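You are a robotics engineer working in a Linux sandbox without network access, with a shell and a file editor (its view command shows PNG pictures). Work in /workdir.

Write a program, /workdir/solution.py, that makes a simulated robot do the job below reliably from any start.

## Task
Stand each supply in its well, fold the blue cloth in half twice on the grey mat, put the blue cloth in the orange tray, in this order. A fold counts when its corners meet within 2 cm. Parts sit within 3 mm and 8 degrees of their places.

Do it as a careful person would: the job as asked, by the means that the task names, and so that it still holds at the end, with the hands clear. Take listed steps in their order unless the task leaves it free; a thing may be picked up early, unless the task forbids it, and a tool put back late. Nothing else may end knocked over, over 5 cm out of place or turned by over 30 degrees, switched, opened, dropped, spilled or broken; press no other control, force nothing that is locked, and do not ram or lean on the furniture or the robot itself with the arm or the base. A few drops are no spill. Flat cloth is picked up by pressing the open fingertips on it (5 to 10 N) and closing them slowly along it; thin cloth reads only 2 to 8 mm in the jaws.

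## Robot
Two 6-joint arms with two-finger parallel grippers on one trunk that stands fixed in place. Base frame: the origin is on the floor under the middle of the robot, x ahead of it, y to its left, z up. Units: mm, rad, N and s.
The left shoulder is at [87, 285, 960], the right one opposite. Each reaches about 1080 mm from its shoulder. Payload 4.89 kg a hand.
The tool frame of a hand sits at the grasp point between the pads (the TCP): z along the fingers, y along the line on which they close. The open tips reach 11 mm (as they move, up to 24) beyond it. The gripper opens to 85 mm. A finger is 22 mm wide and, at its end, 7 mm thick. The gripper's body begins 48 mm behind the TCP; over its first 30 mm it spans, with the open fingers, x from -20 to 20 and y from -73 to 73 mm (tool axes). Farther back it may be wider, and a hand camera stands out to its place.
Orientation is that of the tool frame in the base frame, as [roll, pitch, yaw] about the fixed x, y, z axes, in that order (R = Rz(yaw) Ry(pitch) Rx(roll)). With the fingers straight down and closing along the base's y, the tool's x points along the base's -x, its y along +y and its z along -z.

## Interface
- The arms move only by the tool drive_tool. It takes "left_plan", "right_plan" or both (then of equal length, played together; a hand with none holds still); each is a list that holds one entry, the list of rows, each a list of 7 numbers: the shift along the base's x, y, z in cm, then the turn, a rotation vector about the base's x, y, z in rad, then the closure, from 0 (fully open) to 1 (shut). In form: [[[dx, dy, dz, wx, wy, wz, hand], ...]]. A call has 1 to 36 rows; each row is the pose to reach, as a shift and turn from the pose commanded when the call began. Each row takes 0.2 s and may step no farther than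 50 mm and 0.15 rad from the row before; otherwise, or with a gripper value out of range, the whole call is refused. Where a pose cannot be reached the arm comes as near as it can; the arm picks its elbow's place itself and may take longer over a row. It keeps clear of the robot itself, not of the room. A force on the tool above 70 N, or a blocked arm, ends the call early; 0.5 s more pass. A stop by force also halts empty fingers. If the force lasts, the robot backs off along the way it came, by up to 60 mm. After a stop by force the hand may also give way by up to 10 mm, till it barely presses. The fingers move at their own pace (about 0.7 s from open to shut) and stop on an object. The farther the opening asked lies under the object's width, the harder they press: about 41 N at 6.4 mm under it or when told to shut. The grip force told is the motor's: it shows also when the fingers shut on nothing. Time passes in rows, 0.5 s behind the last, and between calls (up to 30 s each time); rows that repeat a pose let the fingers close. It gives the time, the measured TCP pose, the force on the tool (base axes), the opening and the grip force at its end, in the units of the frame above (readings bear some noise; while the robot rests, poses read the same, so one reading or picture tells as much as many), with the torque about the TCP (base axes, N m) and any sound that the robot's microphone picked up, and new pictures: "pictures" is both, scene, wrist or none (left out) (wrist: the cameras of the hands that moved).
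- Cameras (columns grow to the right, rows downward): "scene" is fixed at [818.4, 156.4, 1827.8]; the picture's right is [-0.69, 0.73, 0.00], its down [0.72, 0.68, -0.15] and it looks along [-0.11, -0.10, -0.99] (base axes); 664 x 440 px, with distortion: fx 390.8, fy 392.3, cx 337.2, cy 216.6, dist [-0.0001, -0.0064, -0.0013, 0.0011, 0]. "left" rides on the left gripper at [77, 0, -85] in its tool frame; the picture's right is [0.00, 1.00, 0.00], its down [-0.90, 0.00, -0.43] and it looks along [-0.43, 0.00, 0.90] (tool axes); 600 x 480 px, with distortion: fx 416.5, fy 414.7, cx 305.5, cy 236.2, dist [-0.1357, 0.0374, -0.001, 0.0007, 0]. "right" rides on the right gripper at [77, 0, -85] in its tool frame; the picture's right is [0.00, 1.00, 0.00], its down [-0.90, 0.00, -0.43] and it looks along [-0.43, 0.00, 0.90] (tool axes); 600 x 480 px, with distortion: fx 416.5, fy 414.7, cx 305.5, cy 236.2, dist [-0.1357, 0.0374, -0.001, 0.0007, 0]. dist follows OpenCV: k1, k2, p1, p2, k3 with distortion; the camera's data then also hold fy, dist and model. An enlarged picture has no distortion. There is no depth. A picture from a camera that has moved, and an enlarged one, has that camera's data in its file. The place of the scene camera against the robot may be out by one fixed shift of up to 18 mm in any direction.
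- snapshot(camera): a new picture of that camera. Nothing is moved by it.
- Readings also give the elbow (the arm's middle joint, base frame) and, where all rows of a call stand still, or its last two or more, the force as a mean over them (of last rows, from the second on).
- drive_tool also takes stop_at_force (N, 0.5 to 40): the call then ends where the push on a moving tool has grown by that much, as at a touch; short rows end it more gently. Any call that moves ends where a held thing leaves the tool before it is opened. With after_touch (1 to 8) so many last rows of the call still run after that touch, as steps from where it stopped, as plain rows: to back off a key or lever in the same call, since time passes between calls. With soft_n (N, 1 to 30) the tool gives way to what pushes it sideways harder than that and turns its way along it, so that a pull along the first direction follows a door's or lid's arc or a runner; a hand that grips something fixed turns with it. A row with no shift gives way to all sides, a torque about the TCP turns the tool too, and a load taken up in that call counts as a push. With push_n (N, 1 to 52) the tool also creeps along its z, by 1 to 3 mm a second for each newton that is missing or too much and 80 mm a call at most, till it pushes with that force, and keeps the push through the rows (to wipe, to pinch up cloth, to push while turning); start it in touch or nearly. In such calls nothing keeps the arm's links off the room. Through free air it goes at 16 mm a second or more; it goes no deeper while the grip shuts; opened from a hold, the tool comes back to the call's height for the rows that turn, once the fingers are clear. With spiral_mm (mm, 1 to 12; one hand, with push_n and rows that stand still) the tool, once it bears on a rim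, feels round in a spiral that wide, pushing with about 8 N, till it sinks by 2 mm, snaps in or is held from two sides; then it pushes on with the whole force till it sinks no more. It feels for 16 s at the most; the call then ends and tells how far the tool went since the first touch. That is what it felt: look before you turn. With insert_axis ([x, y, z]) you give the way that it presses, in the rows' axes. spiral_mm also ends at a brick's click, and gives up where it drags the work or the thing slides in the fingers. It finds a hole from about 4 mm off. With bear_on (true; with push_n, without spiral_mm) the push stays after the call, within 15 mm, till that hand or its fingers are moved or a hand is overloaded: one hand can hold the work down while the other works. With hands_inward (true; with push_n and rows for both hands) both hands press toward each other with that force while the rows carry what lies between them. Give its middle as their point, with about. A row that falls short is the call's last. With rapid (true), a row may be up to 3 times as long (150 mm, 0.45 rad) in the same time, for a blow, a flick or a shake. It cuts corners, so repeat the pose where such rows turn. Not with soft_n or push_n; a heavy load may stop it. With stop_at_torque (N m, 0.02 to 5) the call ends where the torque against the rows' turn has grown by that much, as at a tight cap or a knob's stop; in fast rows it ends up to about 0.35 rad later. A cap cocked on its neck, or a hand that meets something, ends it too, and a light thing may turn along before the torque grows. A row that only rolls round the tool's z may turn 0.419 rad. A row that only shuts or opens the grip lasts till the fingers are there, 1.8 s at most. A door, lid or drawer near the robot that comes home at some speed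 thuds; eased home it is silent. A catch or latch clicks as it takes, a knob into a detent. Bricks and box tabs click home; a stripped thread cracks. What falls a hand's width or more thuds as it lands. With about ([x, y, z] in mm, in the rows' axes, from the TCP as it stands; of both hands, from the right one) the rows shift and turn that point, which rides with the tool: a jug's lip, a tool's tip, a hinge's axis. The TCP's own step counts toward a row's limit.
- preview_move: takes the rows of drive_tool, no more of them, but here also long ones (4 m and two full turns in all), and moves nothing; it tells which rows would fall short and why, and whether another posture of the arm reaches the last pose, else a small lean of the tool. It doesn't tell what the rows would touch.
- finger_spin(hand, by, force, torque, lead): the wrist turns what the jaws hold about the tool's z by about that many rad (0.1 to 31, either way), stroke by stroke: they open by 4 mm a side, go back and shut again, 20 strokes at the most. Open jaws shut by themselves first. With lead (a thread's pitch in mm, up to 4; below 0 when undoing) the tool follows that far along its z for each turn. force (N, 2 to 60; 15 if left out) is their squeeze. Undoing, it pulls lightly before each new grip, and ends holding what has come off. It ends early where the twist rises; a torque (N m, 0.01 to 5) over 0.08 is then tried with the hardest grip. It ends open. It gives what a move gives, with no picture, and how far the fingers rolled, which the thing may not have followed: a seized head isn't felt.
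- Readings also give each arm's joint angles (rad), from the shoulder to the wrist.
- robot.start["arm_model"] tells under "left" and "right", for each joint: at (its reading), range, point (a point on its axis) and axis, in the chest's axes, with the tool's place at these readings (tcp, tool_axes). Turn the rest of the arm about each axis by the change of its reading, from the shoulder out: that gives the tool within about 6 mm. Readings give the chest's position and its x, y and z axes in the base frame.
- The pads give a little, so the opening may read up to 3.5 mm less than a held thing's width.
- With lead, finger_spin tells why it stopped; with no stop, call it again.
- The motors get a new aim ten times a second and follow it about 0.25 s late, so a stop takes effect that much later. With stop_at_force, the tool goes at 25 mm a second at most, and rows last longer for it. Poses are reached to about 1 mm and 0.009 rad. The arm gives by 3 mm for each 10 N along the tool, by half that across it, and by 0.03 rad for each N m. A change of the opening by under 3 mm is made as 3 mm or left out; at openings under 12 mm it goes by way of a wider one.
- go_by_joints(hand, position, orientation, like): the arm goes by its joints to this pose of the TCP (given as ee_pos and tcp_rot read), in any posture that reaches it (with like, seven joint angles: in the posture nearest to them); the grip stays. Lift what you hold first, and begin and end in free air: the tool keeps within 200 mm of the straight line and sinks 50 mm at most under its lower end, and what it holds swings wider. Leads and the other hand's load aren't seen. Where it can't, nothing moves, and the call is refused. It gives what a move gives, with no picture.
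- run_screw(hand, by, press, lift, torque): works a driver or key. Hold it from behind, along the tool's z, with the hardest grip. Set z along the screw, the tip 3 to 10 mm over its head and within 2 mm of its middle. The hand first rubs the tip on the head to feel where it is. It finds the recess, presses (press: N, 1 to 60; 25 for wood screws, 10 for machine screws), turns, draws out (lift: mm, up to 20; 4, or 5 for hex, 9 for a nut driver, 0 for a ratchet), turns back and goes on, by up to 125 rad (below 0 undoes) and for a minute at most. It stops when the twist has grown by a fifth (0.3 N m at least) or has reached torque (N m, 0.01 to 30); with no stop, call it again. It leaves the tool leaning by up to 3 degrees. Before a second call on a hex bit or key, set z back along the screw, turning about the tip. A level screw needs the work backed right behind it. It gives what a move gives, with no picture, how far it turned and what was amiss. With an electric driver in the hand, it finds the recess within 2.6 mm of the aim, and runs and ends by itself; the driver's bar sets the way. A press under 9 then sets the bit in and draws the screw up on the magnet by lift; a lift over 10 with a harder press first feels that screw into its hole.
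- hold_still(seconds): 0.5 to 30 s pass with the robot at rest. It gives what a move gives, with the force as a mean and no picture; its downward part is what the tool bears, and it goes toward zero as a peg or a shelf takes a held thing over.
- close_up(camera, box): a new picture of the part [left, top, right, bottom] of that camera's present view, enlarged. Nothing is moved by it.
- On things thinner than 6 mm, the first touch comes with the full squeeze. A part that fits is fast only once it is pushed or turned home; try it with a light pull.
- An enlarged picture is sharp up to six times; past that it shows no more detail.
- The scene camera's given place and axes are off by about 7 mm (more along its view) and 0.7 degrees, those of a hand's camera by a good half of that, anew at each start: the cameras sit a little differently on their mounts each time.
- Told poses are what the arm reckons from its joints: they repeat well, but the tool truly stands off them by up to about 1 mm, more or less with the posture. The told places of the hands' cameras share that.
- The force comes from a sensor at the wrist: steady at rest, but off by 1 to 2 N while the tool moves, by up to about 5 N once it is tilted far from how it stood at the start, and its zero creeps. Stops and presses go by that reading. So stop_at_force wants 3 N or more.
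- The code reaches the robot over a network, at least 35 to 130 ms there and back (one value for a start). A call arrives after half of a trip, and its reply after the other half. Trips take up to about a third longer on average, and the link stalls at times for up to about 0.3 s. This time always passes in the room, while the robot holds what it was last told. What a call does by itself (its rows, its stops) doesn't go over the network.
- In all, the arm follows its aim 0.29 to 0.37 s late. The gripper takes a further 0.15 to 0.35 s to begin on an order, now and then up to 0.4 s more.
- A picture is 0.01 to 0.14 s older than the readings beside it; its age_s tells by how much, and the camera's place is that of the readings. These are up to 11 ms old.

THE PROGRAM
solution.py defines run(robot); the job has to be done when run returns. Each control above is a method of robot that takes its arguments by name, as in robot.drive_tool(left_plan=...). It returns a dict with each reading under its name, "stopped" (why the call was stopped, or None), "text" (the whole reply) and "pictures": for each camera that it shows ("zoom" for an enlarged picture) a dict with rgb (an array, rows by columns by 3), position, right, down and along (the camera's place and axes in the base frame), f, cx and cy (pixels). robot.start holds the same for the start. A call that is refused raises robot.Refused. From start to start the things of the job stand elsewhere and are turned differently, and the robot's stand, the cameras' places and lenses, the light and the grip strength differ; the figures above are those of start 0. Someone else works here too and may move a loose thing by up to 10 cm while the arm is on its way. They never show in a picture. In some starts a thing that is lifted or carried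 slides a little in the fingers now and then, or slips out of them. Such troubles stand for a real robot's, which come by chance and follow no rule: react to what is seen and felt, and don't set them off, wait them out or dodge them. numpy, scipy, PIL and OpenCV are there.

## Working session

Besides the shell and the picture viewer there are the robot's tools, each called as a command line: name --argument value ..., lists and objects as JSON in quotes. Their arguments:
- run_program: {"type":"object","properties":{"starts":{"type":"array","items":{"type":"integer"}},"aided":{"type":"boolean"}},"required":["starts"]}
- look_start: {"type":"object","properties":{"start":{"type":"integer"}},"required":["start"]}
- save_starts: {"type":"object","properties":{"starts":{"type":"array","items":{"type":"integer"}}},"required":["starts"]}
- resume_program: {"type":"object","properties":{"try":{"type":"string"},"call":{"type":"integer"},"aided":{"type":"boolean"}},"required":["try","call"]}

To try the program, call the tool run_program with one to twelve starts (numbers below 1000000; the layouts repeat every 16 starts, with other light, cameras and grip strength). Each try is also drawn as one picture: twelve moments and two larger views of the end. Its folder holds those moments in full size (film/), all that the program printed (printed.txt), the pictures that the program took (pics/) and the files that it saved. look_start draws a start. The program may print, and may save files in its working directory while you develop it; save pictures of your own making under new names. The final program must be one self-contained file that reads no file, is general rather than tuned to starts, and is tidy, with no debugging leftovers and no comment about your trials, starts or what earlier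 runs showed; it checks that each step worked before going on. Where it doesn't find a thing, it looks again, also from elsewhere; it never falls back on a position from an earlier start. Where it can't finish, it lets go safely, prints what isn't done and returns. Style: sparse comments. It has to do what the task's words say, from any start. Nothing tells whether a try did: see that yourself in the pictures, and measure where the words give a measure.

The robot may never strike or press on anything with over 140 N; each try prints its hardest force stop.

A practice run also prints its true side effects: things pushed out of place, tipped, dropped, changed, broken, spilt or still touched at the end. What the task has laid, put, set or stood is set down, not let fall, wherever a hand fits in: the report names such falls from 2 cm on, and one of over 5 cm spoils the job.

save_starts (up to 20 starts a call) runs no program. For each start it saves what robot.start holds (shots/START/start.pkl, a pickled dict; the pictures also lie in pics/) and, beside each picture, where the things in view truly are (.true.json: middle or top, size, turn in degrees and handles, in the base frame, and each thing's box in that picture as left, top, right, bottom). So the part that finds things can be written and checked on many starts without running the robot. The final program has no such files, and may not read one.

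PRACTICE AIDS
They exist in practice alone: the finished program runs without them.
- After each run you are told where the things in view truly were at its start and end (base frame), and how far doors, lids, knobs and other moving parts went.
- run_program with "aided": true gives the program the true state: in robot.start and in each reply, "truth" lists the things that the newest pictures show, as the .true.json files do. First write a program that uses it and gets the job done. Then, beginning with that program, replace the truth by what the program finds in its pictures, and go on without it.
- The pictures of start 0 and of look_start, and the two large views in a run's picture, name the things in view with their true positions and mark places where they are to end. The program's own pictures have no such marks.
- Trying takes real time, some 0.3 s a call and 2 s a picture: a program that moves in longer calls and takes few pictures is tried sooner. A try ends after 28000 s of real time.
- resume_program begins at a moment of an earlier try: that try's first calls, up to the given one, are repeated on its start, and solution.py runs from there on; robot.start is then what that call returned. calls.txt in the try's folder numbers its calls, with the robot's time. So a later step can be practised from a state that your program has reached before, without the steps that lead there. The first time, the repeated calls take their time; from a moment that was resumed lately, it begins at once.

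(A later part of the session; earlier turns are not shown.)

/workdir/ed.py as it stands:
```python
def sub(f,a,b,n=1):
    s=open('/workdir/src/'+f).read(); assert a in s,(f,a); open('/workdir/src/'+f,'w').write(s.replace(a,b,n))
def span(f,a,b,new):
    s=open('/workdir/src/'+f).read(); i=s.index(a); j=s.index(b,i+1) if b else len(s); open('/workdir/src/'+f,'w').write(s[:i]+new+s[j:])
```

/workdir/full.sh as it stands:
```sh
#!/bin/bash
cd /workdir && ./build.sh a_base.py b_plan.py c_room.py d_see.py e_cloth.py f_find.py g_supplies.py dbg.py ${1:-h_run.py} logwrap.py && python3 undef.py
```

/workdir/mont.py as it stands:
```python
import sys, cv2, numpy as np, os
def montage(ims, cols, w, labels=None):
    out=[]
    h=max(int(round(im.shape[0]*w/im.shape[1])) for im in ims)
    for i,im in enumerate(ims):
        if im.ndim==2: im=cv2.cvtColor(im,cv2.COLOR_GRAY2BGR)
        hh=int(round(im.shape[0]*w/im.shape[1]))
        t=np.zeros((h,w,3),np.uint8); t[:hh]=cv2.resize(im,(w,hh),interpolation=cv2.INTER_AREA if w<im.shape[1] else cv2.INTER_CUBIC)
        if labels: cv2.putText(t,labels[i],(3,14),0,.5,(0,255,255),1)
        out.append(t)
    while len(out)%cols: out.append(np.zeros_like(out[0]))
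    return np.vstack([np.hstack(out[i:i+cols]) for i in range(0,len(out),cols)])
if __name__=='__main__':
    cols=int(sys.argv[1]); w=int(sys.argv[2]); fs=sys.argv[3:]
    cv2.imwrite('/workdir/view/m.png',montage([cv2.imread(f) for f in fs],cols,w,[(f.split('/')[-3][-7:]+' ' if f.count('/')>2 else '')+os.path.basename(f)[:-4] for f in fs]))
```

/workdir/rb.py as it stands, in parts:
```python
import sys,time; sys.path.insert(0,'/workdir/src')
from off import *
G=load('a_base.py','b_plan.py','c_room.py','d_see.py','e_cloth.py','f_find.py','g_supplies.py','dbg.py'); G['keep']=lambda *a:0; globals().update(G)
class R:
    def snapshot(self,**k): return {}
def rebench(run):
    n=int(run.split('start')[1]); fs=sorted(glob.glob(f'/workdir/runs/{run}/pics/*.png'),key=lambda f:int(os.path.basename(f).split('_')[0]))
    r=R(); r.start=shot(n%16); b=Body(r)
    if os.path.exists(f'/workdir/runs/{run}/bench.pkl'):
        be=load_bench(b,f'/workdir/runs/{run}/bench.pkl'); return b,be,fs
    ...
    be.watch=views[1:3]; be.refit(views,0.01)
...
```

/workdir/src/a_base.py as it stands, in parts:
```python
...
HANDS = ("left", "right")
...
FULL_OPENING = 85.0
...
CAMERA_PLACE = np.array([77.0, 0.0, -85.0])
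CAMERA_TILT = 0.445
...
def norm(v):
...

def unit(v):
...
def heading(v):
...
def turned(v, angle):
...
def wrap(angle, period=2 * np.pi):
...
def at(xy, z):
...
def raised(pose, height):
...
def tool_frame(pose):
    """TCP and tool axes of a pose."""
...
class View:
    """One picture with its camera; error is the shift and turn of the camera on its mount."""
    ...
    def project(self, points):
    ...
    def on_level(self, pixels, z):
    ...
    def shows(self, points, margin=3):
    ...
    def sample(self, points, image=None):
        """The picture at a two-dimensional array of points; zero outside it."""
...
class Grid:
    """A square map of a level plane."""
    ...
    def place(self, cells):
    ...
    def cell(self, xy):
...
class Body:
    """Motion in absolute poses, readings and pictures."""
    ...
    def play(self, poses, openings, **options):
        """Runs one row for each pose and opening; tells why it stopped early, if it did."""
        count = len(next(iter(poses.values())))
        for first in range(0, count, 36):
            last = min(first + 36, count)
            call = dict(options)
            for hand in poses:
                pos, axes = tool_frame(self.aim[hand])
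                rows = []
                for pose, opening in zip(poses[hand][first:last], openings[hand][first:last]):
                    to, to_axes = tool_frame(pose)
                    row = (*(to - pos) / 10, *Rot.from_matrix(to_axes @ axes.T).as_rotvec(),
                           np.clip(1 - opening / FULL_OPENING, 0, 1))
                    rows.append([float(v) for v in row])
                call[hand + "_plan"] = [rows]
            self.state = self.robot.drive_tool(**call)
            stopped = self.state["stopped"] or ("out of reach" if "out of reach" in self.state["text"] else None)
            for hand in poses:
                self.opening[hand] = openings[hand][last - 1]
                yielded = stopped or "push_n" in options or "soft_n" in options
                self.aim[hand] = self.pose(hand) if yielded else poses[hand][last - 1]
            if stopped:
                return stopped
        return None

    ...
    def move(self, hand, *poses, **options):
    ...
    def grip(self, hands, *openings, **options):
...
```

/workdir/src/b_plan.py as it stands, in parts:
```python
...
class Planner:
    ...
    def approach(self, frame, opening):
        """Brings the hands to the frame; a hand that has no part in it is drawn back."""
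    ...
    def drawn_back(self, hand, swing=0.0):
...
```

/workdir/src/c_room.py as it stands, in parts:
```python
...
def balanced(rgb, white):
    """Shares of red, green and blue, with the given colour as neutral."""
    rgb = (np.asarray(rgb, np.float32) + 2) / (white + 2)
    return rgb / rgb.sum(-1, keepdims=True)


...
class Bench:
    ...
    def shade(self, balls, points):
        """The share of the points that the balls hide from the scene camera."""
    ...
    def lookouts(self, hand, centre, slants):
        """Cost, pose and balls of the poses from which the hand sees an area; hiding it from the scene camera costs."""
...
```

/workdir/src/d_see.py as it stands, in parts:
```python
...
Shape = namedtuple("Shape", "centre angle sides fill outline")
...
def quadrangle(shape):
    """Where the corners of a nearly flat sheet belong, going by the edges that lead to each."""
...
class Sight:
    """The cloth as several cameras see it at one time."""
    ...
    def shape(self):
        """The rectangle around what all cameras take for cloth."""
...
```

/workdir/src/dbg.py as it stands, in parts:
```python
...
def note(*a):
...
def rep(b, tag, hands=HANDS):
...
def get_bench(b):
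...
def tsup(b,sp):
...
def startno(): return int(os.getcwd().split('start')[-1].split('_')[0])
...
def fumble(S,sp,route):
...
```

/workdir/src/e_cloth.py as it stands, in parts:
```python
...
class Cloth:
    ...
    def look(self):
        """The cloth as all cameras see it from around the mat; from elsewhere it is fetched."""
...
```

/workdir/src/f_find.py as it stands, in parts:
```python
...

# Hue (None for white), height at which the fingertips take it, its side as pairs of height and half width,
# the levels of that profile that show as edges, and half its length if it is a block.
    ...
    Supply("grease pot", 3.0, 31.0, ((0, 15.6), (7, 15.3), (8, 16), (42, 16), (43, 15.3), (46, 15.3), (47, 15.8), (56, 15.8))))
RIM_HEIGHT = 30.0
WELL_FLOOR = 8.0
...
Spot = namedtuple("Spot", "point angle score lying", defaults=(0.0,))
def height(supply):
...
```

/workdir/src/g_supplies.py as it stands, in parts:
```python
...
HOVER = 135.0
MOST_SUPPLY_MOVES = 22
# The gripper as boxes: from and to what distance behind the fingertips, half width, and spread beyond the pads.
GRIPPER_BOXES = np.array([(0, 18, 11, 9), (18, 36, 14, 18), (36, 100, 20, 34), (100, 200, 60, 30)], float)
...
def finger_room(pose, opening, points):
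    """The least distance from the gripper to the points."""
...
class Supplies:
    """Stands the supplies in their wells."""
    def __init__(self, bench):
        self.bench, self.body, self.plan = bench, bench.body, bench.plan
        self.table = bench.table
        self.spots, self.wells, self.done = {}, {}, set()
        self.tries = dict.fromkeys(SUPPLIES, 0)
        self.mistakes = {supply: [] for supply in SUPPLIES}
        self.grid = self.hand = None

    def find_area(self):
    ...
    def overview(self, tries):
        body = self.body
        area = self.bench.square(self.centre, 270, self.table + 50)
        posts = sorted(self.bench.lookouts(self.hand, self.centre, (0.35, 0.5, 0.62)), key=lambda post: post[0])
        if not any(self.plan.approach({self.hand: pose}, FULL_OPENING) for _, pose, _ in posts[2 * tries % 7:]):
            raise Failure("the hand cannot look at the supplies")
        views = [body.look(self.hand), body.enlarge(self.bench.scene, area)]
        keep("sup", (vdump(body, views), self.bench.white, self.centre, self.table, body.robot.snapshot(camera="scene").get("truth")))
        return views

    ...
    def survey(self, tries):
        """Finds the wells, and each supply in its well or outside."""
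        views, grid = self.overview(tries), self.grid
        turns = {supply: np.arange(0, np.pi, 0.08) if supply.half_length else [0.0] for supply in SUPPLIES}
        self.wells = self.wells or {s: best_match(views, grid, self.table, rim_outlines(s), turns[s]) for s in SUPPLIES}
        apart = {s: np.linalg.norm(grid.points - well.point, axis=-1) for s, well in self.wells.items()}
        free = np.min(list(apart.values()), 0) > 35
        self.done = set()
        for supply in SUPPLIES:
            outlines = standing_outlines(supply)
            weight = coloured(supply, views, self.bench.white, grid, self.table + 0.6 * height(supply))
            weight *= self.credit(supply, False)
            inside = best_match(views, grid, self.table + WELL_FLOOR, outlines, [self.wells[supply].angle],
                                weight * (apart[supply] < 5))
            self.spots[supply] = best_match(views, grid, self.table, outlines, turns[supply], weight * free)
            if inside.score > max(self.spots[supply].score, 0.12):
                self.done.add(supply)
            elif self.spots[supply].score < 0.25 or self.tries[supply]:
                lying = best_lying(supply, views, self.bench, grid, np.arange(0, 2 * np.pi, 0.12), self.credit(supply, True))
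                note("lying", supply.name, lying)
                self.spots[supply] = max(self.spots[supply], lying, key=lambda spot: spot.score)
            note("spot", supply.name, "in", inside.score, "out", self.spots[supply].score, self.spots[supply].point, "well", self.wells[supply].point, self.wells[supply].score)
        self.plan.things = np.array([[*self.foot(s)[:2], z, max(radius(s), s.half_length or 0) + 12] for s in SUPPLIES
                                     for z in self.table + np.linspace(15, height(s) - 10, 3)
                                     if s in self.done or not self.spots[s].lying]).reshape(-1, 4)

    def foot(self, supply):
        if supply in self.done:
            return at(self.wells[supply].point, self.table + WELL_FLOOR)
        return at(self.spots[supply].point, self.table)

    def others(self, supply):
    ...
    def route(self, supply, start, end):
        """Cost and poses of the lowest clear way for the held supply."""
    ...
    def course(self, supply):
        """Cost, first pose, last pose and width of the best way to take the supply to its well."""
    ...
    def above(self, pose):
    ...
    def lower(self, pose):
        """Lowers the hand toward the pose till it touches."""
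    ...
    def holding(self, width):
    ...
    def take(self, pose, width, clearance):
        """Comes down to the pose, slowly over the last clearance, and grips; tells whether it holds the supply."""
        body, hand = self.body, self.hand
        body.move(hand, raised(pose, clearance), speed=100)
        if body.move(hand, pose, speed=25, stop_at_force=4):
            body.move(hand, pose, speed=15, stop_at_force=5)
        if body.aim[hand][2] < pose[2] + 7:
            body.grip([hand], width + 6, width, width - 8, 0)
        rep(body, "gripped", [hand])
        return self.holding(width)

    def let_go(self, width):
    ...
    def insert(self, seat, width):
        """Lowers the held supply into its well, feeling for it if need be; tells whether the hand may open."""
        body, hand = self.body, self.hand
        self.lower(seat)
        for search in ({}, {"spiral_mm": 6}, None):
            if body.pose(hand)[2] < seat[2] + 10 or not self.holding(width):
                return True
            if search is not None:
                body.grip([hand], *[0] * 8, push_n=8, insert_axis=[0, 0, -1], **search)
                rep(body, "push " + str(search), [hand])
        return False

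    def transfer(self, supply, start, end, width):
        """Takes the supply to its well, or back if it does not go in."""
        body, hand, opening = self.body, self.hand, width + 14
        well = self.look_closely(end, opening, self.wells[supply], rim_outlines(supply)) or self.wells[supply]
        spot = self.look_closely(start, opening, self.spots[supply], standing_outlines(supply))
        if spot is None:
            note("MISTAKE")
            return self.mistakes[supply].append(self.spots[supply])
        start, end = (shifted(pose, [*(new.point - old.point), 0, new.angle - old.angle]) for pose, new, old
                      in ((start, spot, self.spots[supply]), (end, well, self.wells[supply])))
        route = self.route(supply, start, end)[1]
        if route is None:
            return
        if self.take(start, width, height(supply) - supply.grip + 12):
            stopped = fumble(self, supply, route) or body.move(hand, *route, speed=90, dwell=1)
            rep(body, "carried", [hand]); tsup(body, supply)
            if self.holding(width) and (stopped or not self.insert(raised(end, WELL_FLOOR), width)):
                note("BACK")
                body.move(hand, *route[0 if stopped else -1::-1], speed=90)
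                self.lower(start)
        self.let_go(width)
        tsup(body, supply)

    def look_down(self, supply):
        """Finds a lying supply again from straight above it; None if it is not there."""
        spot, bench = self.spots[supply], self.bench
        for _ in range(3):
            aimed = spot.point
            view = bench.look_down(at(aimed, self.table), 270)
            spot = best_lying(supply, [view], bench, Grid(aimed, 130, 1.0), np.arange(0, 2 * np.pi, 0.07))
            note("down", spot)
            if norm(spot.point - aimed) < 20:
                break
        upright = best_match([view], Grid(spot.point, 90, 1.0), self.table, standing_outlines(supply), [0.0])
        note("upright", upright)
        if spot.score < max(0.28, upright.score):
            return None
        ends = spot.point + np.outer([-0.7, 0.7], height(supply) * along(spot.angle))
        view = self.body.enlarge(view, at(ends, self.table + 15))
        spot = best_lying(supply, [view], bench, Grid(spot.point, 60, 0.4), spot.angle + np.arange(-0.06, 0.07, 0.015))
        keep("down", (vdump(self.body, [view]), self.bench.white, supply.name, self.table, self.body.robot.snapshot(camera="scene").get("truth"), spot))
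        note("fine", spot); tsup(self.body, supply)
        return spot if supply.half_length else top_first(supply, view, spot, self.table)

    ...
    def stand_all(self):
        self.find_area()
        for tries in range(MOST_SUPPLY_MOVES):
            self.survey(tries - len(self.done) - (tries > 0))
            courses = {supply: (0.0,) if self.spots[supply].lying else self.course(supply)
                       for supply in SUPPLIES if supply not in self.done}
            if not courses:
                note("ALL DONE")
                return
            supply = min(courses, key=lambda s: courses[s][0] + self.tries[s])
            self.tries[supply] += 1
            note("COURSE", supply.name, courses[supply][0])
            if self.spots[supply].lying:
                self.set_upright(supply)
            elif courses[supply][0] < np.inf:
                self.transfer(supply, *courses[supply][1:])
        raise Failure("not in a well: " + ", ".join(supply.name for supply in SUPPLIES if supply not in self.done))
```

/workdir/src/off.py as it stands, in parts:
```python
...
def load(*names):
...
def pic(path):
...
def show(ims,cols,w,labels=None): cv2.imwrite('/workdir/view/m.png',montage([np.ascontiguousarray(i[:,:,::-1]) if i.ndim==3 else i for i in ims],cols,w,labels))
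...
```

```bash
cd /workdir && cp -r src src_bak_053 && python3 - <<'EOF'
from ed import *
span('f_find.py','# Hue (None for white)','RIM_HEIGHT =','''# Hue (None for white), the least match that is sure, height at which the fingertips take it, its side as pairs of
# height and half width, the levels of that profile that show as edges, and half its length if it is a block.
Supply = namedtuple("Supply", "name hue sure grip profile edges half_length", defaults=((-1,), None))
SUPPLIES = (
    Supply("alcohol bottle", None, 0.3, 45.0, ((0, 19), (68, 19), (80, 18.5), (87, 10.5), (104, 10)), (-1, -1, 2)),
    Supply("glue stick", 275.0, 0.24, 54.0, ((0, 12.3), (20, 12.3), (20.5, 13), (72.5, 13), (73, 12.2), (88, 12.4))),
    Supply("dust brush", 46.0, 0.15, 30.0, ((0, 9.5), (49, 9.5), (50, 7), (61, 7), (78, 7.9)), (-1, 1, 0)),
    Supply("scouring block", 135.0, 0.33, 33.0, ((0, 12), (60, 12)), half_length=23.0),
    Supply("grease pot", 3.0, 0.42, 31.0,
           ((0, 15.6), (7, 15.3), (8, 16), (42, 16), (43, 15.3), (46, 15.3), (47, 15.8), (56, 15.8))))
''')
sub('g_supplies.py','''MOST_SUPPLY_MOVES = 22
''','''MOST_SUPPLY_MOVES = 26
OVERVIEW_SHIFTS = ((0, 0), (-50, 110), (20, 70), (-40, -30))
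''')
sub('g_supplies.py','''        self.grid = self.hand = None
''','''        self.regrips = {supply: [] for supply in SUPPLIES}
        self.unsure_looks = 0
        self.centre = self.grid = self.hand = None
''')
sub('g_supplies.py','''        posts = sorted(self.bench.lookouts(self.hand, self.centre, (0.35''','''        aim = self.centre + turned(OVERVIEW_SHIFTS[self.unsure_looks % len(OVERVIEW_SHIFTS)], self.bench.angle)
        posts = sorted(self.bench.lookouts(self.hand, aim, (0.35''')
sub('g_supplies.py','max(self.spots[supply].score, 0.12):','max(self.spots[supply].score, supply.sure):')
sub('g_supplies.py','''    def foot(self, supply):''','''    def take_stock(self, tries):
        """Surveys, and again from elsewhere while a supply is not seen for sure."""
        for _ in range(3):
            self.survey(tries)
            if all(supply in self.done or self.spots[supply].score > min(supply.sure, 0.3) for supply in SUPPLIES):
                return
            self.unsure_looks += 1

    def foot(self, supply):''')
sub('g_supplies.py','''            body.grip([hand], width + 6, width, width - 8, 0)''','''            body.grip([hand], *np.arange(body.opening[hand] - 9, width + 6, -4), width + 6, width, width - 8, 0)''')
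sub('g_supplies.py','''            stopped = fumble(self''','''            self.regrips[supply] = [0.0, -0.8, 0.8, 0.0]
            stopped = fumble(self''')
sub('g_supplies.py','''    def look_down(self, supply):''','''    def maybe_askew(self, supply):
        spot = self.spots[supply]
        return self.regrips[supply] and (spot.score < min(supply.sure, 0.27) or norm(spot.point - self.wells[supply].point) < 45)

    def reseat(self, supply):
        """Grips a supply that leans in the mouth of its well, each time from other sides: that sets it upright."""
        points, first, last = self.others(supply), self.wells[SUPPLIES[0]], self.wells[SUPPLIES[-1]]
        yaw = heading(last.point - first.point) + self.regrips[supply].pop()
        holds = [hold for tilt in (0.0, 0.2) for hold in self.holds(supply, self.wells[supply], tilt)]
        for _, pose, width in sorted(holds, key=lambda hold: abs(wrap(hold[1][3] - yaw, np.pi)) + hold[0] / 20):
            pose = raised(pose, WELL_FLOOR + 14)
            if finger_room(pose, FULL_OPENING, points) > 1 and self.plan.approach({self.hand: self.above(pose)}, FULL_OPENING):
                note("RESEAT", supply.name, pose, yaw)
                if self.take(pose, width, height(supply) - supply.grip + 20):
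                    self.lower(raised(pose, -18))
                elif self.body.width(self.hand) < 2:
                    self.regrips[supply] = []
                tsup(self.body, supply)
                return self.let_go(max(width, self.body.width(self.hand)))

    def look_down(self, supply):''')
sub('g_supplies.py','''            self.survey(tries - len''','''            self.take_stock(tries - len''')
sub('g_supplies.py','''(0.0,) if self.spots[supply].lying else self.course(supply)''','''(0.0,) if self.spots[supply].lying or self.maybe_askew(supply) else self.course(supply)''')
sub('g_supplies.py','''            if self.spots[supply].lying:
                self.set_upright''','''            if self.maybe_askew(supply):
                self.reseat(supply)
            elif self.spots[supply].lying:
                self.set_upright''')
sub('a_base.py','''                self.opening[hand] = openings[hand][last - 1]''','''                self.opening[hand] = min(openings[hand][last - 1], FULL_OPENING)''')
EOF
cat > src/exp.py <<'EOF'

NOCLOTH=True
def run(robot):
    b = Body(robot)
    be = get_bench(b)
    S=Supplies(be)
    S.wells=dict(zip(SUPPLIES,[Spot(*w) for w in pickle.load(open(f'/workdir/runs/053_start{startno()}/wells.pkl','rb'))[0]]))
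    if startno()==126: S.regrips[SUPPLIES[-1]]=[0.0, -0.8, 0.8, 0.0]; S.tries[SUPPLIES[-1]]=1; tsup(b,SUPPLIES[-1])
    S.stand_all()
EOF
./full.sh exp.py; sed -n 26,36p runs/053_start124/calls.txt | tr '\n' ';'; Q=runs/053_start126/pics; ls $Q/*.png | xargs -n1 basename | sed -n 55,95p | tr '\n' ' '
```

```text
undefined: set()
26 49.7 s snapshot;27 52.3 s drive_tool;28 52.4 s snapshot;29 52.5 s close_up;30 78.1 s drive_tool;31 79.0 s drive_tool;32 79.0 s snapshot;33 80.0 s close_up;34 85.0 s drive_tool;35 86.5 s drive_tool;36 89.1 s drive_tool;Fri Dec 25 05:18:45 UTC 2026
216_zoom.png 217_zoom.png 231_left.png 232_zoom.png 241_zoom.png 242_zoom.png 243_zoom.png 247_zoom.png 254_zoom.png 255_zoom.png 256_zoom.png 264_left.png 265_zoom.png 268_scene.png 277_zoom.png 278_zoom.png 279_zoom.png 286_scene.png 292_scene.png 294_zoom.png 302_right.png 303_zoom.png 305_scene.png 307_left.png 308_zoom.png 311_left.png 313_left.png 314_zoom.png 318_left.png 321_left.png 323_left.png 324_zoom.png 327_left.png 330_left.png 332_left.png 333_zoom.png 337_left.png 340_left.png 342_left.png 343_zoom.png 346_left.png 
```

```bash
cd /workdir && cp src_bak_053/a_base.py src/a_base.py && ./full.sh exp.py && cat > /tmp/cov.py <<'EOF'
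import sys; sys.path.insert(0,'/workdir')
from rb import *
G['note']=lambda *a:0
for run in sorted((os.path.basename(p) for p in glob.glob('/workdir/runs/05[13]_start*')),key=lambda r:int(r.split('start')[1])%16):
    n=int(run.split('start')[1])%16
    b,be,fs=rebench(run); P=be.plan; b.aim={h:P.drawn_back(h) for h in HANDS}
    centre=be.place(170,340); hand=min(HANDS, key=lambda h: norm(centre - b.arm[h].base[:2]))
    pts=np.array([at(be.place(i,a),be.table+100) for i in range(30,300,20) for a in range(160,600,20)])
    tot=np.zeros(len(pts),bool); out=[]
    for sh in OVERVIEW_SHIFTS:
        posts=sorted(be.lookouts(hand,centre+turned(sh,be.angle),(0.35,.5,.62)),key=lambda p:p[0])
        if not posts: out.append('none'); continue
        _,pose,balls=posts[0]; pos,ax=tool_frame(pose); t=CAMERA_TILT
        p=dict(be.watch[0].picture); p.update(position=pos+ax@CAMERA_PLACE,right=ax[:,1],down=ax@[-np.cos(t),0,-np.sin(t)],along=ax@[-np.sin(t),0,np.cos(t)])
        v=View(p,hand); px=v.project(pts)
        ok=v.shows(pts,15)&~((px[:,1]>290)&(abs(px[:,0]-305)>150))&np.array([be.shade(balls-[0,0,0,10],q[None])==0 for q in pts])
        tot|=ok; out.append(f'{ok.mean():.2f}/{tot.mean():.2f}({len(posts)})')
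    print(run,n,*out)
EOF
python3 /tmp/cov.py; Q=runs/053_start126/pics; python3 mont.py 3 600 $Q/232_zoom.png $Q/265_zoom.png $Q/303_zoom.png
```

```text
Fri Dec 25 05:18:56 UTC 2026
undefined: set()
053_start128 0 0.90/0.90(33) 0.86/1.00(33) 0.93/1.00(33) 0.86/1.00(33)
051_start112 0 0.97/0.97(33) 0.86/1.00(33) 0.93/1.00(33) 0.95/1.00(33)
051_start113 1 0.97/0.97(33) 0.89/1.00(33) 0.90/1.00(33) 0.95/1.00(33)
053_start129 1 0.99/0.99(33) 0.92/1.00(33) 0.92/1.00(33) 0.94/1.00(33)
051_start114 2 0.97/0.97(33) 0.86/1.00(33) 0.93/1.00(33) 0.95/1.00(33)
053_start130 2 0.97/0.97(33) 0.86/1.00(33) 0.92/1.00(33) 0.95/1.00(33)
053_start131 3 0.99/0.99(33) 0.87/1.00(33) 0.93/1.00(33) 0.91/1.00(33)
051_start115 3 0.99/0.99(33) 0.89/1.00(33) 0.94/1.00(33) 0.94/1.00(33)
051_start244 4 0.96/0.96(33) 0.86/1.00(33) 0.95/1.00(33) 0.91/1.00(33)
051_start212 4 0.96/0.96(33) 0.93/1.00(33) 0.98/1.00(33) 0.92/1.00(33)
051_start228 4 0.93/0.93(33) 0.88/0.99(33) 0.94/0.99(33) 0.94/1.00(33)
053_start244 4 0.96/0.96(33) 0.86/1.00(33) 0.95/1.00(33) 0.91/1.00(33)
053_start260 4 0.98/0.98(33) 0.84/1.00(33) 0.89/1.00(33) 1.00/1.00(33)
051_start117 5 0.97/0.97(33) 0.86/1.00(33) 0.93/1.00(33) 0.96/1.00(33)
051_start118 6 0.96/0.96(33) 0.86/1.00(33) 0.92/1.00(33) 0.95/1.00(33)
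051_start119 7 0.94/0.94(33) 0.91/1.00(33) 0.90/1.00(33) 0.93/1.00(33)
051_start120 8 0.95/0.95(33) 0.87/1.00(33) 0.93/1.00(33) 0.91/1.00(33)
051_start121 9 0.99/0.99(33) 0.87/1.00(33) 0.95/1.00(33) 0.94/1.00(33)
053_start122 10 0.95/0.95(33) 0.89/1.00(33) 0.90/1.00(33) 0.93/1.00(33)
053_start123 11 0.94/0.94(33) 0.87/1.00(33) 0.92/1.00(33) 0.90/1.00(33)
053_start124 12 0.92/0.92(33) 0.87/0.99(33) 0.93/1.00(33) 0.90/1.00(33)
053_start125 13 0.97/0.97(33) 0.86/1.00(33) 0.93/1.00(33) 0.96/1.00(33)
053_start126 14 0.93/0.93(33) 0.94/0.99(33) 0.92/0.99(33) 0.90/1.00(33)
053_start127 15 0.98/0.98(33) 0.86/1.00(33) 0.94/1.00(33) 0.96/1.00(33)
```

View /workdir/view/m.png

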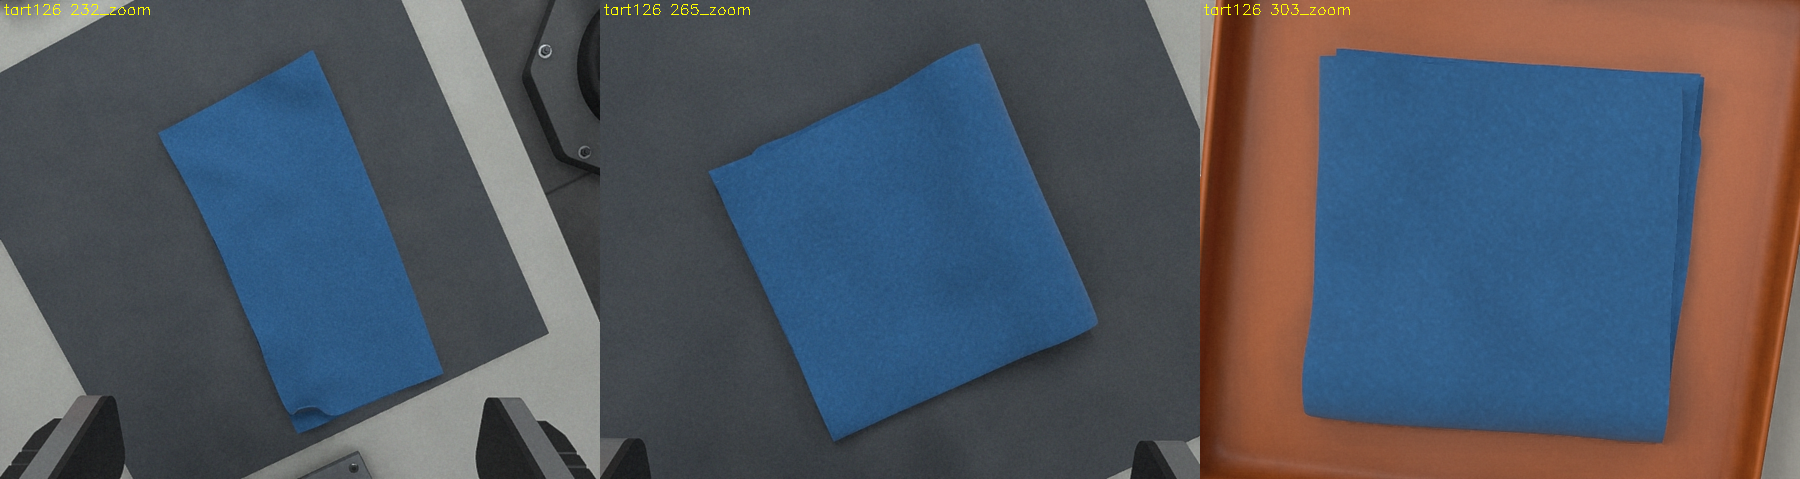

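resume_program --try "053_start126" --call 122 --aided true

```text
start 126: the program ran to its end; ended at 465 s after 48 calls; force stops 0; side effects: none; picture: runs/054_start126/film.png
truly, at the start (base frame, mm): glue stick middle [708.0, 268.0, 784.0], turned 149.0 degrees; small alcohol bottle middle [743.0, 350.0, 792.0], turned 128.0 degrees; grease pot middle [633.0, 201.0, 768.0], turned 135.0 degrees; dust brush middle [754.0, 402.0, 779.0], turned -92.0 degrees; scouring block middle [638.0, 325.0, 770.0], turned -11.0 degrees; blue cloth middle [827.0, 24.0, 760.0], its own corners [[838.0, 137.0, 744.0], [839.0, 51.0, 743.0], [913.0, -40.0, 743.0], [756.0, -18.0, 743.0]], 33% lying open; grey mat top [815.0, 0.0, 742.0], turned -90.0 degrees; care tray top [800.0, -320.0, 744.0], turned -90.0 degrees; orange tray middle [800.0, -320.0, 751.0], turned -90.0 degrees
truly, at the end (base frame, mm): glue stick middle [860.0, 435.0, 792.0], turned 164.0 degrees; small alcohol bottle middle [860.0, 386.0, 800.0], turned 128.0 degrees; grease pot middle [1025.0, 186.0, 756.0], turned -56.0 degrees; dust brush middle [859.0, 287.0, 787.0], turned -169.0 degrees; scouring block middle [859.0, 241.0, 778.0], turned -90.0 degrees; blue cloth middle [827.0, 24.0, 760.0], its own corners [[838.0, 137.0, 744.0], [839.0, 51.0, 743.0], [913.0, -40.0, 743.0], [756.0, -18.0, 743.0]], 33% lying open; grey mat top [815.0, 0.0, 742.0], turned -90.0 degrees; care tray top [800.0, -320.0, 744.0], turned -90.0 degrees
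Traceback (most recent call last):
  File "solution.py", line 2251, in run
    _run(robot)
    ~~~~^^^^^^^
  File "solution.py", line 2242, in run
    S.stand_all()
    ~~~~~~~~~~~^^
  File "solution.py", line 2140, in stand_all
    self.set_upright(supply)
    ~~~~~~~~~~~~~~~~^^^^^^^^
  File "solution.py", line 2109, in set_upright
    body, hand, spot = self.body, self.hand, self.look_down(supply)
                                             ~~~~~~~~~~~~~~^^^^^^^^
  File "solution.py", line 2066, in look_down
    view = bench.look_down(at(aimed, self.table), 270)
  File "solution.py", line 674, in look_down
    raise Failure("no hand can look closely")
<run_path>.Failure: no hand can look closely
```

```bash
cd /workdir; grep -v "spot \(alco\|glue\|dust\|scour\)" runs/054_start126/log.txt | cut -c1-230 | head -70
```

```text
[329] TRUE grease pot [847.0, 329.0, 788.0] 94.0 tilt 55
[352] lying grease pot Spot(point=array([828.932, 305.151]), angle=np.float64(1.56), score=0.25441062450408936, lying=16)
[352] spot grease pot in 0.08 out 0.25 [828.932 305.151] well [859.479 332.098] 0.5
[376] lying grease pot Spot(point=array([862.979, 332.092]), angle=np.float64(2.4), score=0.2560443878173828, lying=16)
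[376] spot grease pot in 0.09 out 0.26 [862.979 332.092] well [859.479 332.098] 0.5
[397] lying grease pot Spot(point=array([864.974, 329.089]), angle=np.float64(4.56), score=0.22304043173789978, lying=16)
[397] spot grease pot in 0.08 out 0.22 [864.974 329.089] well [859.479 332.098] 0.5
[397] COURSE grease pot 0.0
[408] RESEAT grease pot [859.479 332.098 793.     -1.571   0.      0.   ] -1.57
[458|389.1] gripped: L(848.2 330.0 811.4;-1.57 -0.05 -0.01) F(-40.3 -4.2 37.3) w32.4 
[461|390.2] lower: L(846.0 327.9 812.4;-1.56 -0.07 -0.00) F(-11.4 -2.8 12.2) w27.1 stopped in row 3 (left hand) 
[462] TRUE grease pot [856.0, 331.0, 794.0] 89.0 tilt 52
[469] TRIM [ 3.055  1.361 -4.98  -0.003  0.014  0.008]
[485] lying grease pot Spot(point=array([854.982, 334.106]), angle=np.float64(3.96), score=0.21425215899944305, lying=16)
[485] spot grease pot in 0.16 out 0.21 [854.982 334.106] well [859.479 332.098] 0.5
[509] lying grease pot Spot(point=array([854.979, 332.106]), angle=np.float64(3.96), score=0.25963538885116577, lying=16)
[509] spot grease pot in 0.14 out 0.26 [854.979 332.106] well [859.479 332.098] 0.5
[532] lying grease pot Spot(point=array([874.97 , 327.071]), angle=np.float64(4.68), score=0.18707454204559326, lying=16)
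[532] spot grease pot in 0.08 out 0.19 [874.97  327.071] well [859.479 332.098] 0.5
[532] COURSE grease pot 0.0
[545] RESEAT grease pot [859.479 332.098 793.     -1.047   0.      0.   ] -0.77
[566|457.2] gripped: L(856.4 328.1 807.0;-1.04 -0.01 -0.01) F(1.3 0.7 2.4) w10.1 
[568] TRUE grease pot [878.0, 347.0, 790.0] -177.0 tilt 108
[576] TRIM [-3.532 -1.594  5.285  0.005 -0.022 -0.008]
[592] lying grease pot Spot(point=array([1012.758,  203.834]), angle=np.float64(0.6), score=0.3564760088920593, lying=16)
[592] spot grease pot in 0.0 out 0.36 [1012.758  203.834] well [859.479 332.098] 0.5
[592] COURSE grease pot 0.0
Traceback (most recent call last):
  File "solution.py", line 2251, in run
    _run(robot)
    ~~~~^^^^^^^
  File "solution.py", line 2242, in run
    S.stand_all()
    ~~~~~~~~~~~^^
  File "solution.py", line 2140, in stand_all
    self.set_upright(supply)
    ~~~~~~~~~~~~~~~~^^^^^^^^
  File "solution.py", line 2109, in set_upright
    body, hand, spot = self.body, self.hand, self.look_down(supply)
                                             ~~~~~~~~~~~~~~^^^^^^^^
  File "solution.py", line 2066, in look_down
    view = bench.look_down(at(aimed, self.table), 270)
  File "solution.py", line 674, in look_down
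    raise Failure("no hand can look closely")
<run_path>.Failure: no hand can look closely
```

```bash
cd /workdir && cat > src/exp.py <<'EOF'

NOCLOTH=True
def run(robot):
    b = Body(robot); b.opening['left']=0
    be = get_bench(b)
    S=Supplies(be); S.hand='left'; sp=SUPPLIES[-1]
    old=globals()['rep']
    def rep2(body,tag,hands):
        old(body,tag,hands); note(body.state['text'][-400:].split('chest')[-1]); tsup(b,sp); b.look('left')
    globals()['rep']=rep2
    rep2(b,'start',['left'])
    seat=b.aim['left'].copy(); seat[2]=be.table+39
    top=b.aim['left'].copy()
    note(S.insert(seat,32))
    b.move('left',top,speed=90); rep2(b,'up',['left'])
EOF
./full.sh exp.py; cat cu.py; cat > /tmp/curl.py <<'EOF'
import sys; sys.path.insert(0,'/workdir')
from rb import *
G['note']=lambda *a:0
out=[]
for run in sorted(os.path.basename(p) for p in glob.glob('/workdir/runs/05[0123]_start*')+glob.glob('/workdir/runs/04[78]_start*')):
    try: b,be,fs=rebench(run)
    except Exception as e: continue
    num=lambda f:int(os.path.basename(f).split('_')[0]); cam=lambda f:f.split('_')[-1][:-4]
    for f,g in zip(fs,fs[1:]):
        if num(f)>20 and cam(f) in HANDS and cam(g)=='zoom' and num(g)==num(f)+1 and json.load(open(g[:-4]+'.json'))['position'][2]<1400:
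            v=View(pic(g),cam(f),b.error[cam(f)]); c=v.on_level(v.size/2,746.)
            try: sh=Sight([v],be.white,c,746.).shape()
            except Exception: continue
            if sh.sides[0]>200: out.append((run,g,cam(f),b.error[cam(f)],tuple(sh),quadrangle(sh),be.forward))
pickle.dump(out,open('/tmp/curl.pkl','wb')); print(len(out))
EOF
nohup python3 /tmp/curl.py > /tmp/curl.log 2>&1 &
```

```text
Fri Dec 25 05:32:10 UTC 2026
undefined: set()
# cu.py COLS W N runs... : the last N hand close-ups that follow a hand picture
import sys; sys.path.insert(0,'/workdir/src')
from off import *
ims=[];lab=[]
for pat in sys.argv[4:]:
  for r in sorted(glob.glob('/workdir/runs/'+pat)):
    fs=sorted(glob.glob(r+'/pics/*.png')); sel=[]
    for a,b in zip(fs,fs[1:]):
        if b.endswith('zoom.png') and a[-8:-4] in('left','ight') and abs(pic(a)['position'][2]-pic(b)['position'][2])<5: sel.append(b)
    for b in sel[-int(sys.argv[3]):]:
        im=pic(b)['rgb']; ims.append(np.uint8(np.clip(im*(180/np.percentile(im[...,2],75)),0,255))); lab.append(r.split('start')[1]+' '+b[-12:-9])
show(ims,int(sys.argv[1]),int(sys.argv[2]),lab)
```

resume_program --try "053_start126" --call 114 --aided true

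```text
start 126: the program ran to its end; ended at 285 s after 14 calls; force stops 0; side effects: care grease is still touched; picture: runs/055_start126/film.png
truly, at the start (base frame, mm): glue stick middle [708.0, 268.0, 784.0], turned 149.0 degrees; small alcohol bottle middle [743.0, 350.0, 792.0], turned 128.0 degrees; grease pot middle [633.0, 201.0, 768.0], turned 135.0 degrees; dust brush middle [754.0, 402.0, 779.0], turned -92.0 degrees; scouring block middle [638.0, 325.0, 770.0], turned -11.0 degrees; blue cloth middle [827.0, 24.0, 760.0], its own corners [[838.0, 137.0, 744.0], [839.0, 51.0, 743.0], [913.0, -40.0, 743.0], [756.0, -18.0, 743.0]], 33% lying open; grey mat top [815.0, 0.0, 742.0], turned -90.0 degrees; care tray top [800.0, -320.0, 744.0], turned -90.0 degrees; orange tray middle [800.0, -320.0, 751.0], turned -90.0 degrees
truly, at the end (base frame, mm): glue stick middle [860.0, 435.0, 792.0], turned 164.0 degrees; small alcohol bottle middle [860.0, 386.0, 800.0], turned 128.0 degrees; grease pot middle [858.0, 335.0, 798.0], turned 81.0 degrees; dust brush middle [859.0, 287.0, 787.0], turned -169.0 degrees; scouring block middle [859.0, 241.0, 778.0], turned -90.0 degrees; blue cloth middle [827.0, 24.0, 760.0], its own corners [[838.0, 137.0, 744.0], [839.0, 51.0, 743.0], [913.0, -40.0, 743.0], [756.0, -18.0, 743.0]], 33% lying open; grey mat top [815.0, 0.0, 742.0], turned -90.0 degrees; care tray top [800.0, -320.0, 744.0], turned -90.0 degrees
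```

```bash
cd /workdir; cat runs/055_start126/log.txt | cut -c1-330; cat /tmp/curl.log; python3 mont.py 3 520 runs/055_start126/pics/*_left.png
```

```text
[320|273.3] start: L(859.7 333.1 820.7;-1.57 -0.00 -0.00) F(-0.8 0.2 2.7) w30.7 
[320]  axes: [[1.0, 0.0, 0.0002], [0.0, 1.0, 0.0001], [-0.0002, -0.0001, 1.0]]
[321] TRUE grease pot [858.0, 334.0, 799.0] 82.0 tilt 6
[324|274.7] lower: L(860.2 333.3 820.5;-1.57 0.00 -0.00) F(0.7 0.3 0.0) w30.7 stopped in row 2 (left hand) 
[324]  axes: [[1.0, 0.0, 0.0], [0.0, 1.0, 0.0], [0.0, 0.0, 1.0]]
stopped in row 2 (left hand): the force on the tool changed by as much as was asked; the commanded pose now lies on the row's line, as far along as the tool got
[326] TRUE grease pot [858.0, 334.0, 799.0] 82.0 tilt 6
[331|277.4] push {}: L(860.1 333.0 820.5;-1.57 0.00 0.00) F(1.5 2.1 7.9) w30.7 
[331]  axes: [[1.0, 0.0, 0.0002], [0.0, 1.0, 0.0], [-0.0002, 0.0, 1.0]]
[333] TRUE grease pot [858.0, 334.0, 798.0] 82.0 tilt 5
[346|283.5] push {'spiral_mm': 6}: L(861.4 332.4 798.8;-1.57 0.02 -0.02) F(-0.9 -0.5 -0.3) w30.7 the left tool went since the first touch: [0.8, -0.1, -21.8] stopped in row 8 (left hand): it sank and bears again, or is held from two sides; the commanded pose is now the measured one 
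[346]  axes: [[1.0, 0.0, 0.0], [0.0, 1.0, 0.0], [0.0, 0.0, 1.0]]
stopped in row 8 (left hand): it sank and bears again, or is held from two sides; the commanded pose is now the measured one
[347] TRUE grease pot [860.0, 335.0, 777.0] 82.0 tilt 2
[349] False
[351|284.9] up: L(860.0 333.0 820.2;-1.58 -0.01 -0.00) F(0.6 -0.9 -0.5) w30.7 
[351]  axes: [[1.0, 0.0, 0.0], [0.0, 1.0, 0.0], [0.0, 0.0, 1.0]]
[352] TRUE grease pot [858.0, 335.0, 798.0] 81.0 tilt 4
48
```

View /workdir/view/m.png

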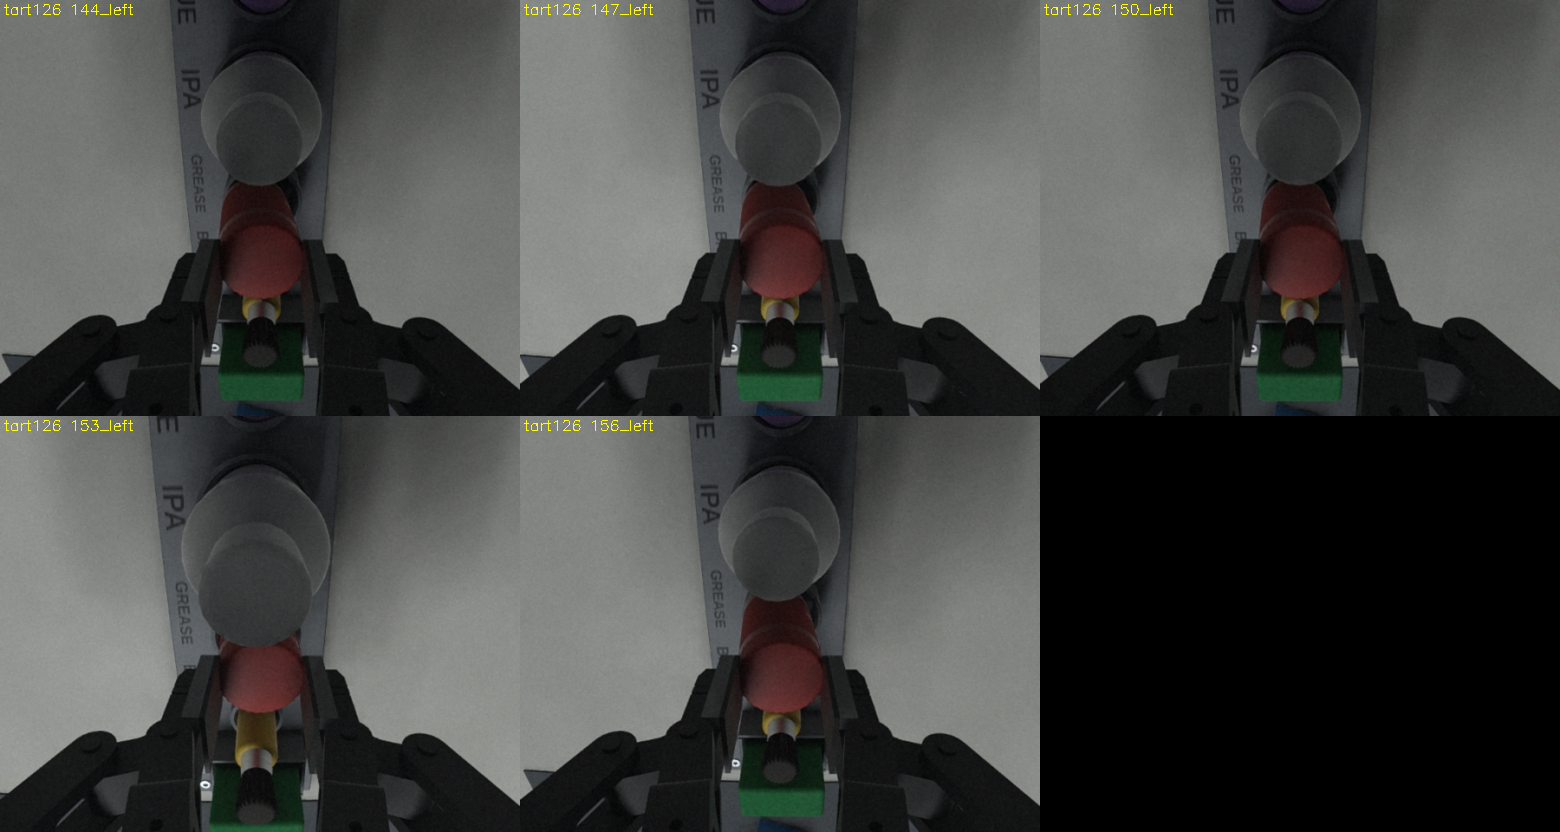

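```bash
cd /workdir && python3 - <<'EOF'
from ed import *
span('g_supplies.py','    def maybe_askew(self','    def look_down(self, supply)','')
sub('g_supplies.py','''            self.regrips[supply] = [0.0, -0.8, 0.8, 0.0]
''','')
sub('g_supplies.py','''        self.regrips = {supply: [] for supply in SUPPLIES}
''','')
sub('g_supplies.py',' or self.maybe_askew(supply) else',' else')
sub('g_supplies.py','''            if self.maybe_askew(supply):
                self.reseat(supply)
            elif self''','''            if self''')
sub('g_supplies.py','*np.arange(body.opening[hand] - 9, width + 6, -4), ','')
span('g_supplies.py','''        self.lower(seat)
        for search''','    def transfer','''        self.lower(seat)
        for search in ({}, {"spiral_mm": 6}, None):
            below_rim = body.pose(hand)[2] < seat[2] + RIM_HEIGHT - WELL_FLOOR - 7
            if below_rim or "held from two sides" in body.state["text"] or not self.holding(width):
                return True
            if search is not None:
                body.grip([hand], *[0] * 8, push_n=8, insert_axis=[0, 0, -1], **search)
                rep(body, "push " + str(search), [hand])
        return False

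''')
sub('g_supplies.py','''                body.move(hand, *route[0 if stopped else -1::-1], speed=90)''','''                back = [body.aim[hand], route[0]] if stopped else route[::-1]
                body.move(hand, *(raised(pose, 20) for pose in back), speed=90)''')
EOF
cat > /tmp/curl2.py <<'EOF'
import sys; sys.path.insert(0,'/workdir')
from rb import *
D=pickle.load(open('/tmp/curl.pkl','rb')); R=[]
for run,g,cam,err,sh,q,fw in D:
    v=View(pic(g),cam,err); sh=Shape(*sh); mid=q.mean(0)
    for c in q:
        if (c-mid)@fw<45: continue
        grid=Grid(c+20*unit(mid-c),45,0.5,heading(fw))
        rgb=v.sample(at(grid.points,746.))
        inside=cv2.fillPoly(np.zeros(grid.points.shape[:2],np.uint8),[np.int32(grid.cell(sh.outline).round())],1)
        deep=ndimage.distance_transform_edt(inside)*.5
        L=np.log(rgb[...,2]+5)
        gm=ndimage.gaussian_gradient_magnitude(L,2.0)*2
        m=(deep>4)&(np.linalg.norm(grid.points-c,axis=-1)<40)&(np.linalg.norm(grid.points-c,axis=-1)>10)
        s=np.sort(gm[m])[-60]
        R.append((s,run,np.uint8(np.clip(rgb*190/np.percentile(rgb[...,2][inside>0],60),0,255))))
R.sort(key=lambda r:-r[0])
print([round(r[0],3) for r in R])
show([r[2] for r in R[:40]],8,230,[f'{r[1][:3]}_{r[1][9:]} {r[0]:.3f}' for r in R[:40]])
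EOF
python3 /tmp/curl2.py | sed 's/np.float32//g'
```

```text
[(0.174), (0.107), (0.091), (0.087), (0.055), (0.038), (0.03), (0.027), (0.025), (0.024), (0.023), (0.022), (0.021), (0.021), (0.021), (0.02), (0.02), (0.02), (0.02), (0.02), (0.019), (0.019), (0.019), (0.019), (0.019), (0.019), (0.019), (0.019), (0.019), (0.018), (0.018), (0.018), (0.018), (0.018), (0.018), (0.018), (0.018), (0.017), (0.017), (0.017), (0.017), (0.017), (0.017), (0.017), (0.017), (0.017), (0.017), (0.017), (0.017), (0.016), (0.016), (0.016), (0.016), (0.016), (0.016), (0.016), (0.016), (0.016), (0.016), (0.016), (0.015), (0.015), (0.015), (0.015), (0.015), (0.015), (0.015), (0.015), (0.015), (0.015), (0.015), (0.015), (0.015), (0.015), (0.014), (0.014), (0.014), (0.014), (0.014), (0.014), (0.014), (0.014), (0.014), (0.014), (0.014), (0.014), (0.013), (0.013), (0.013), (0.013), (0.013), (0.013), (0.013), (0.012), (0.012), (0.012)]
```

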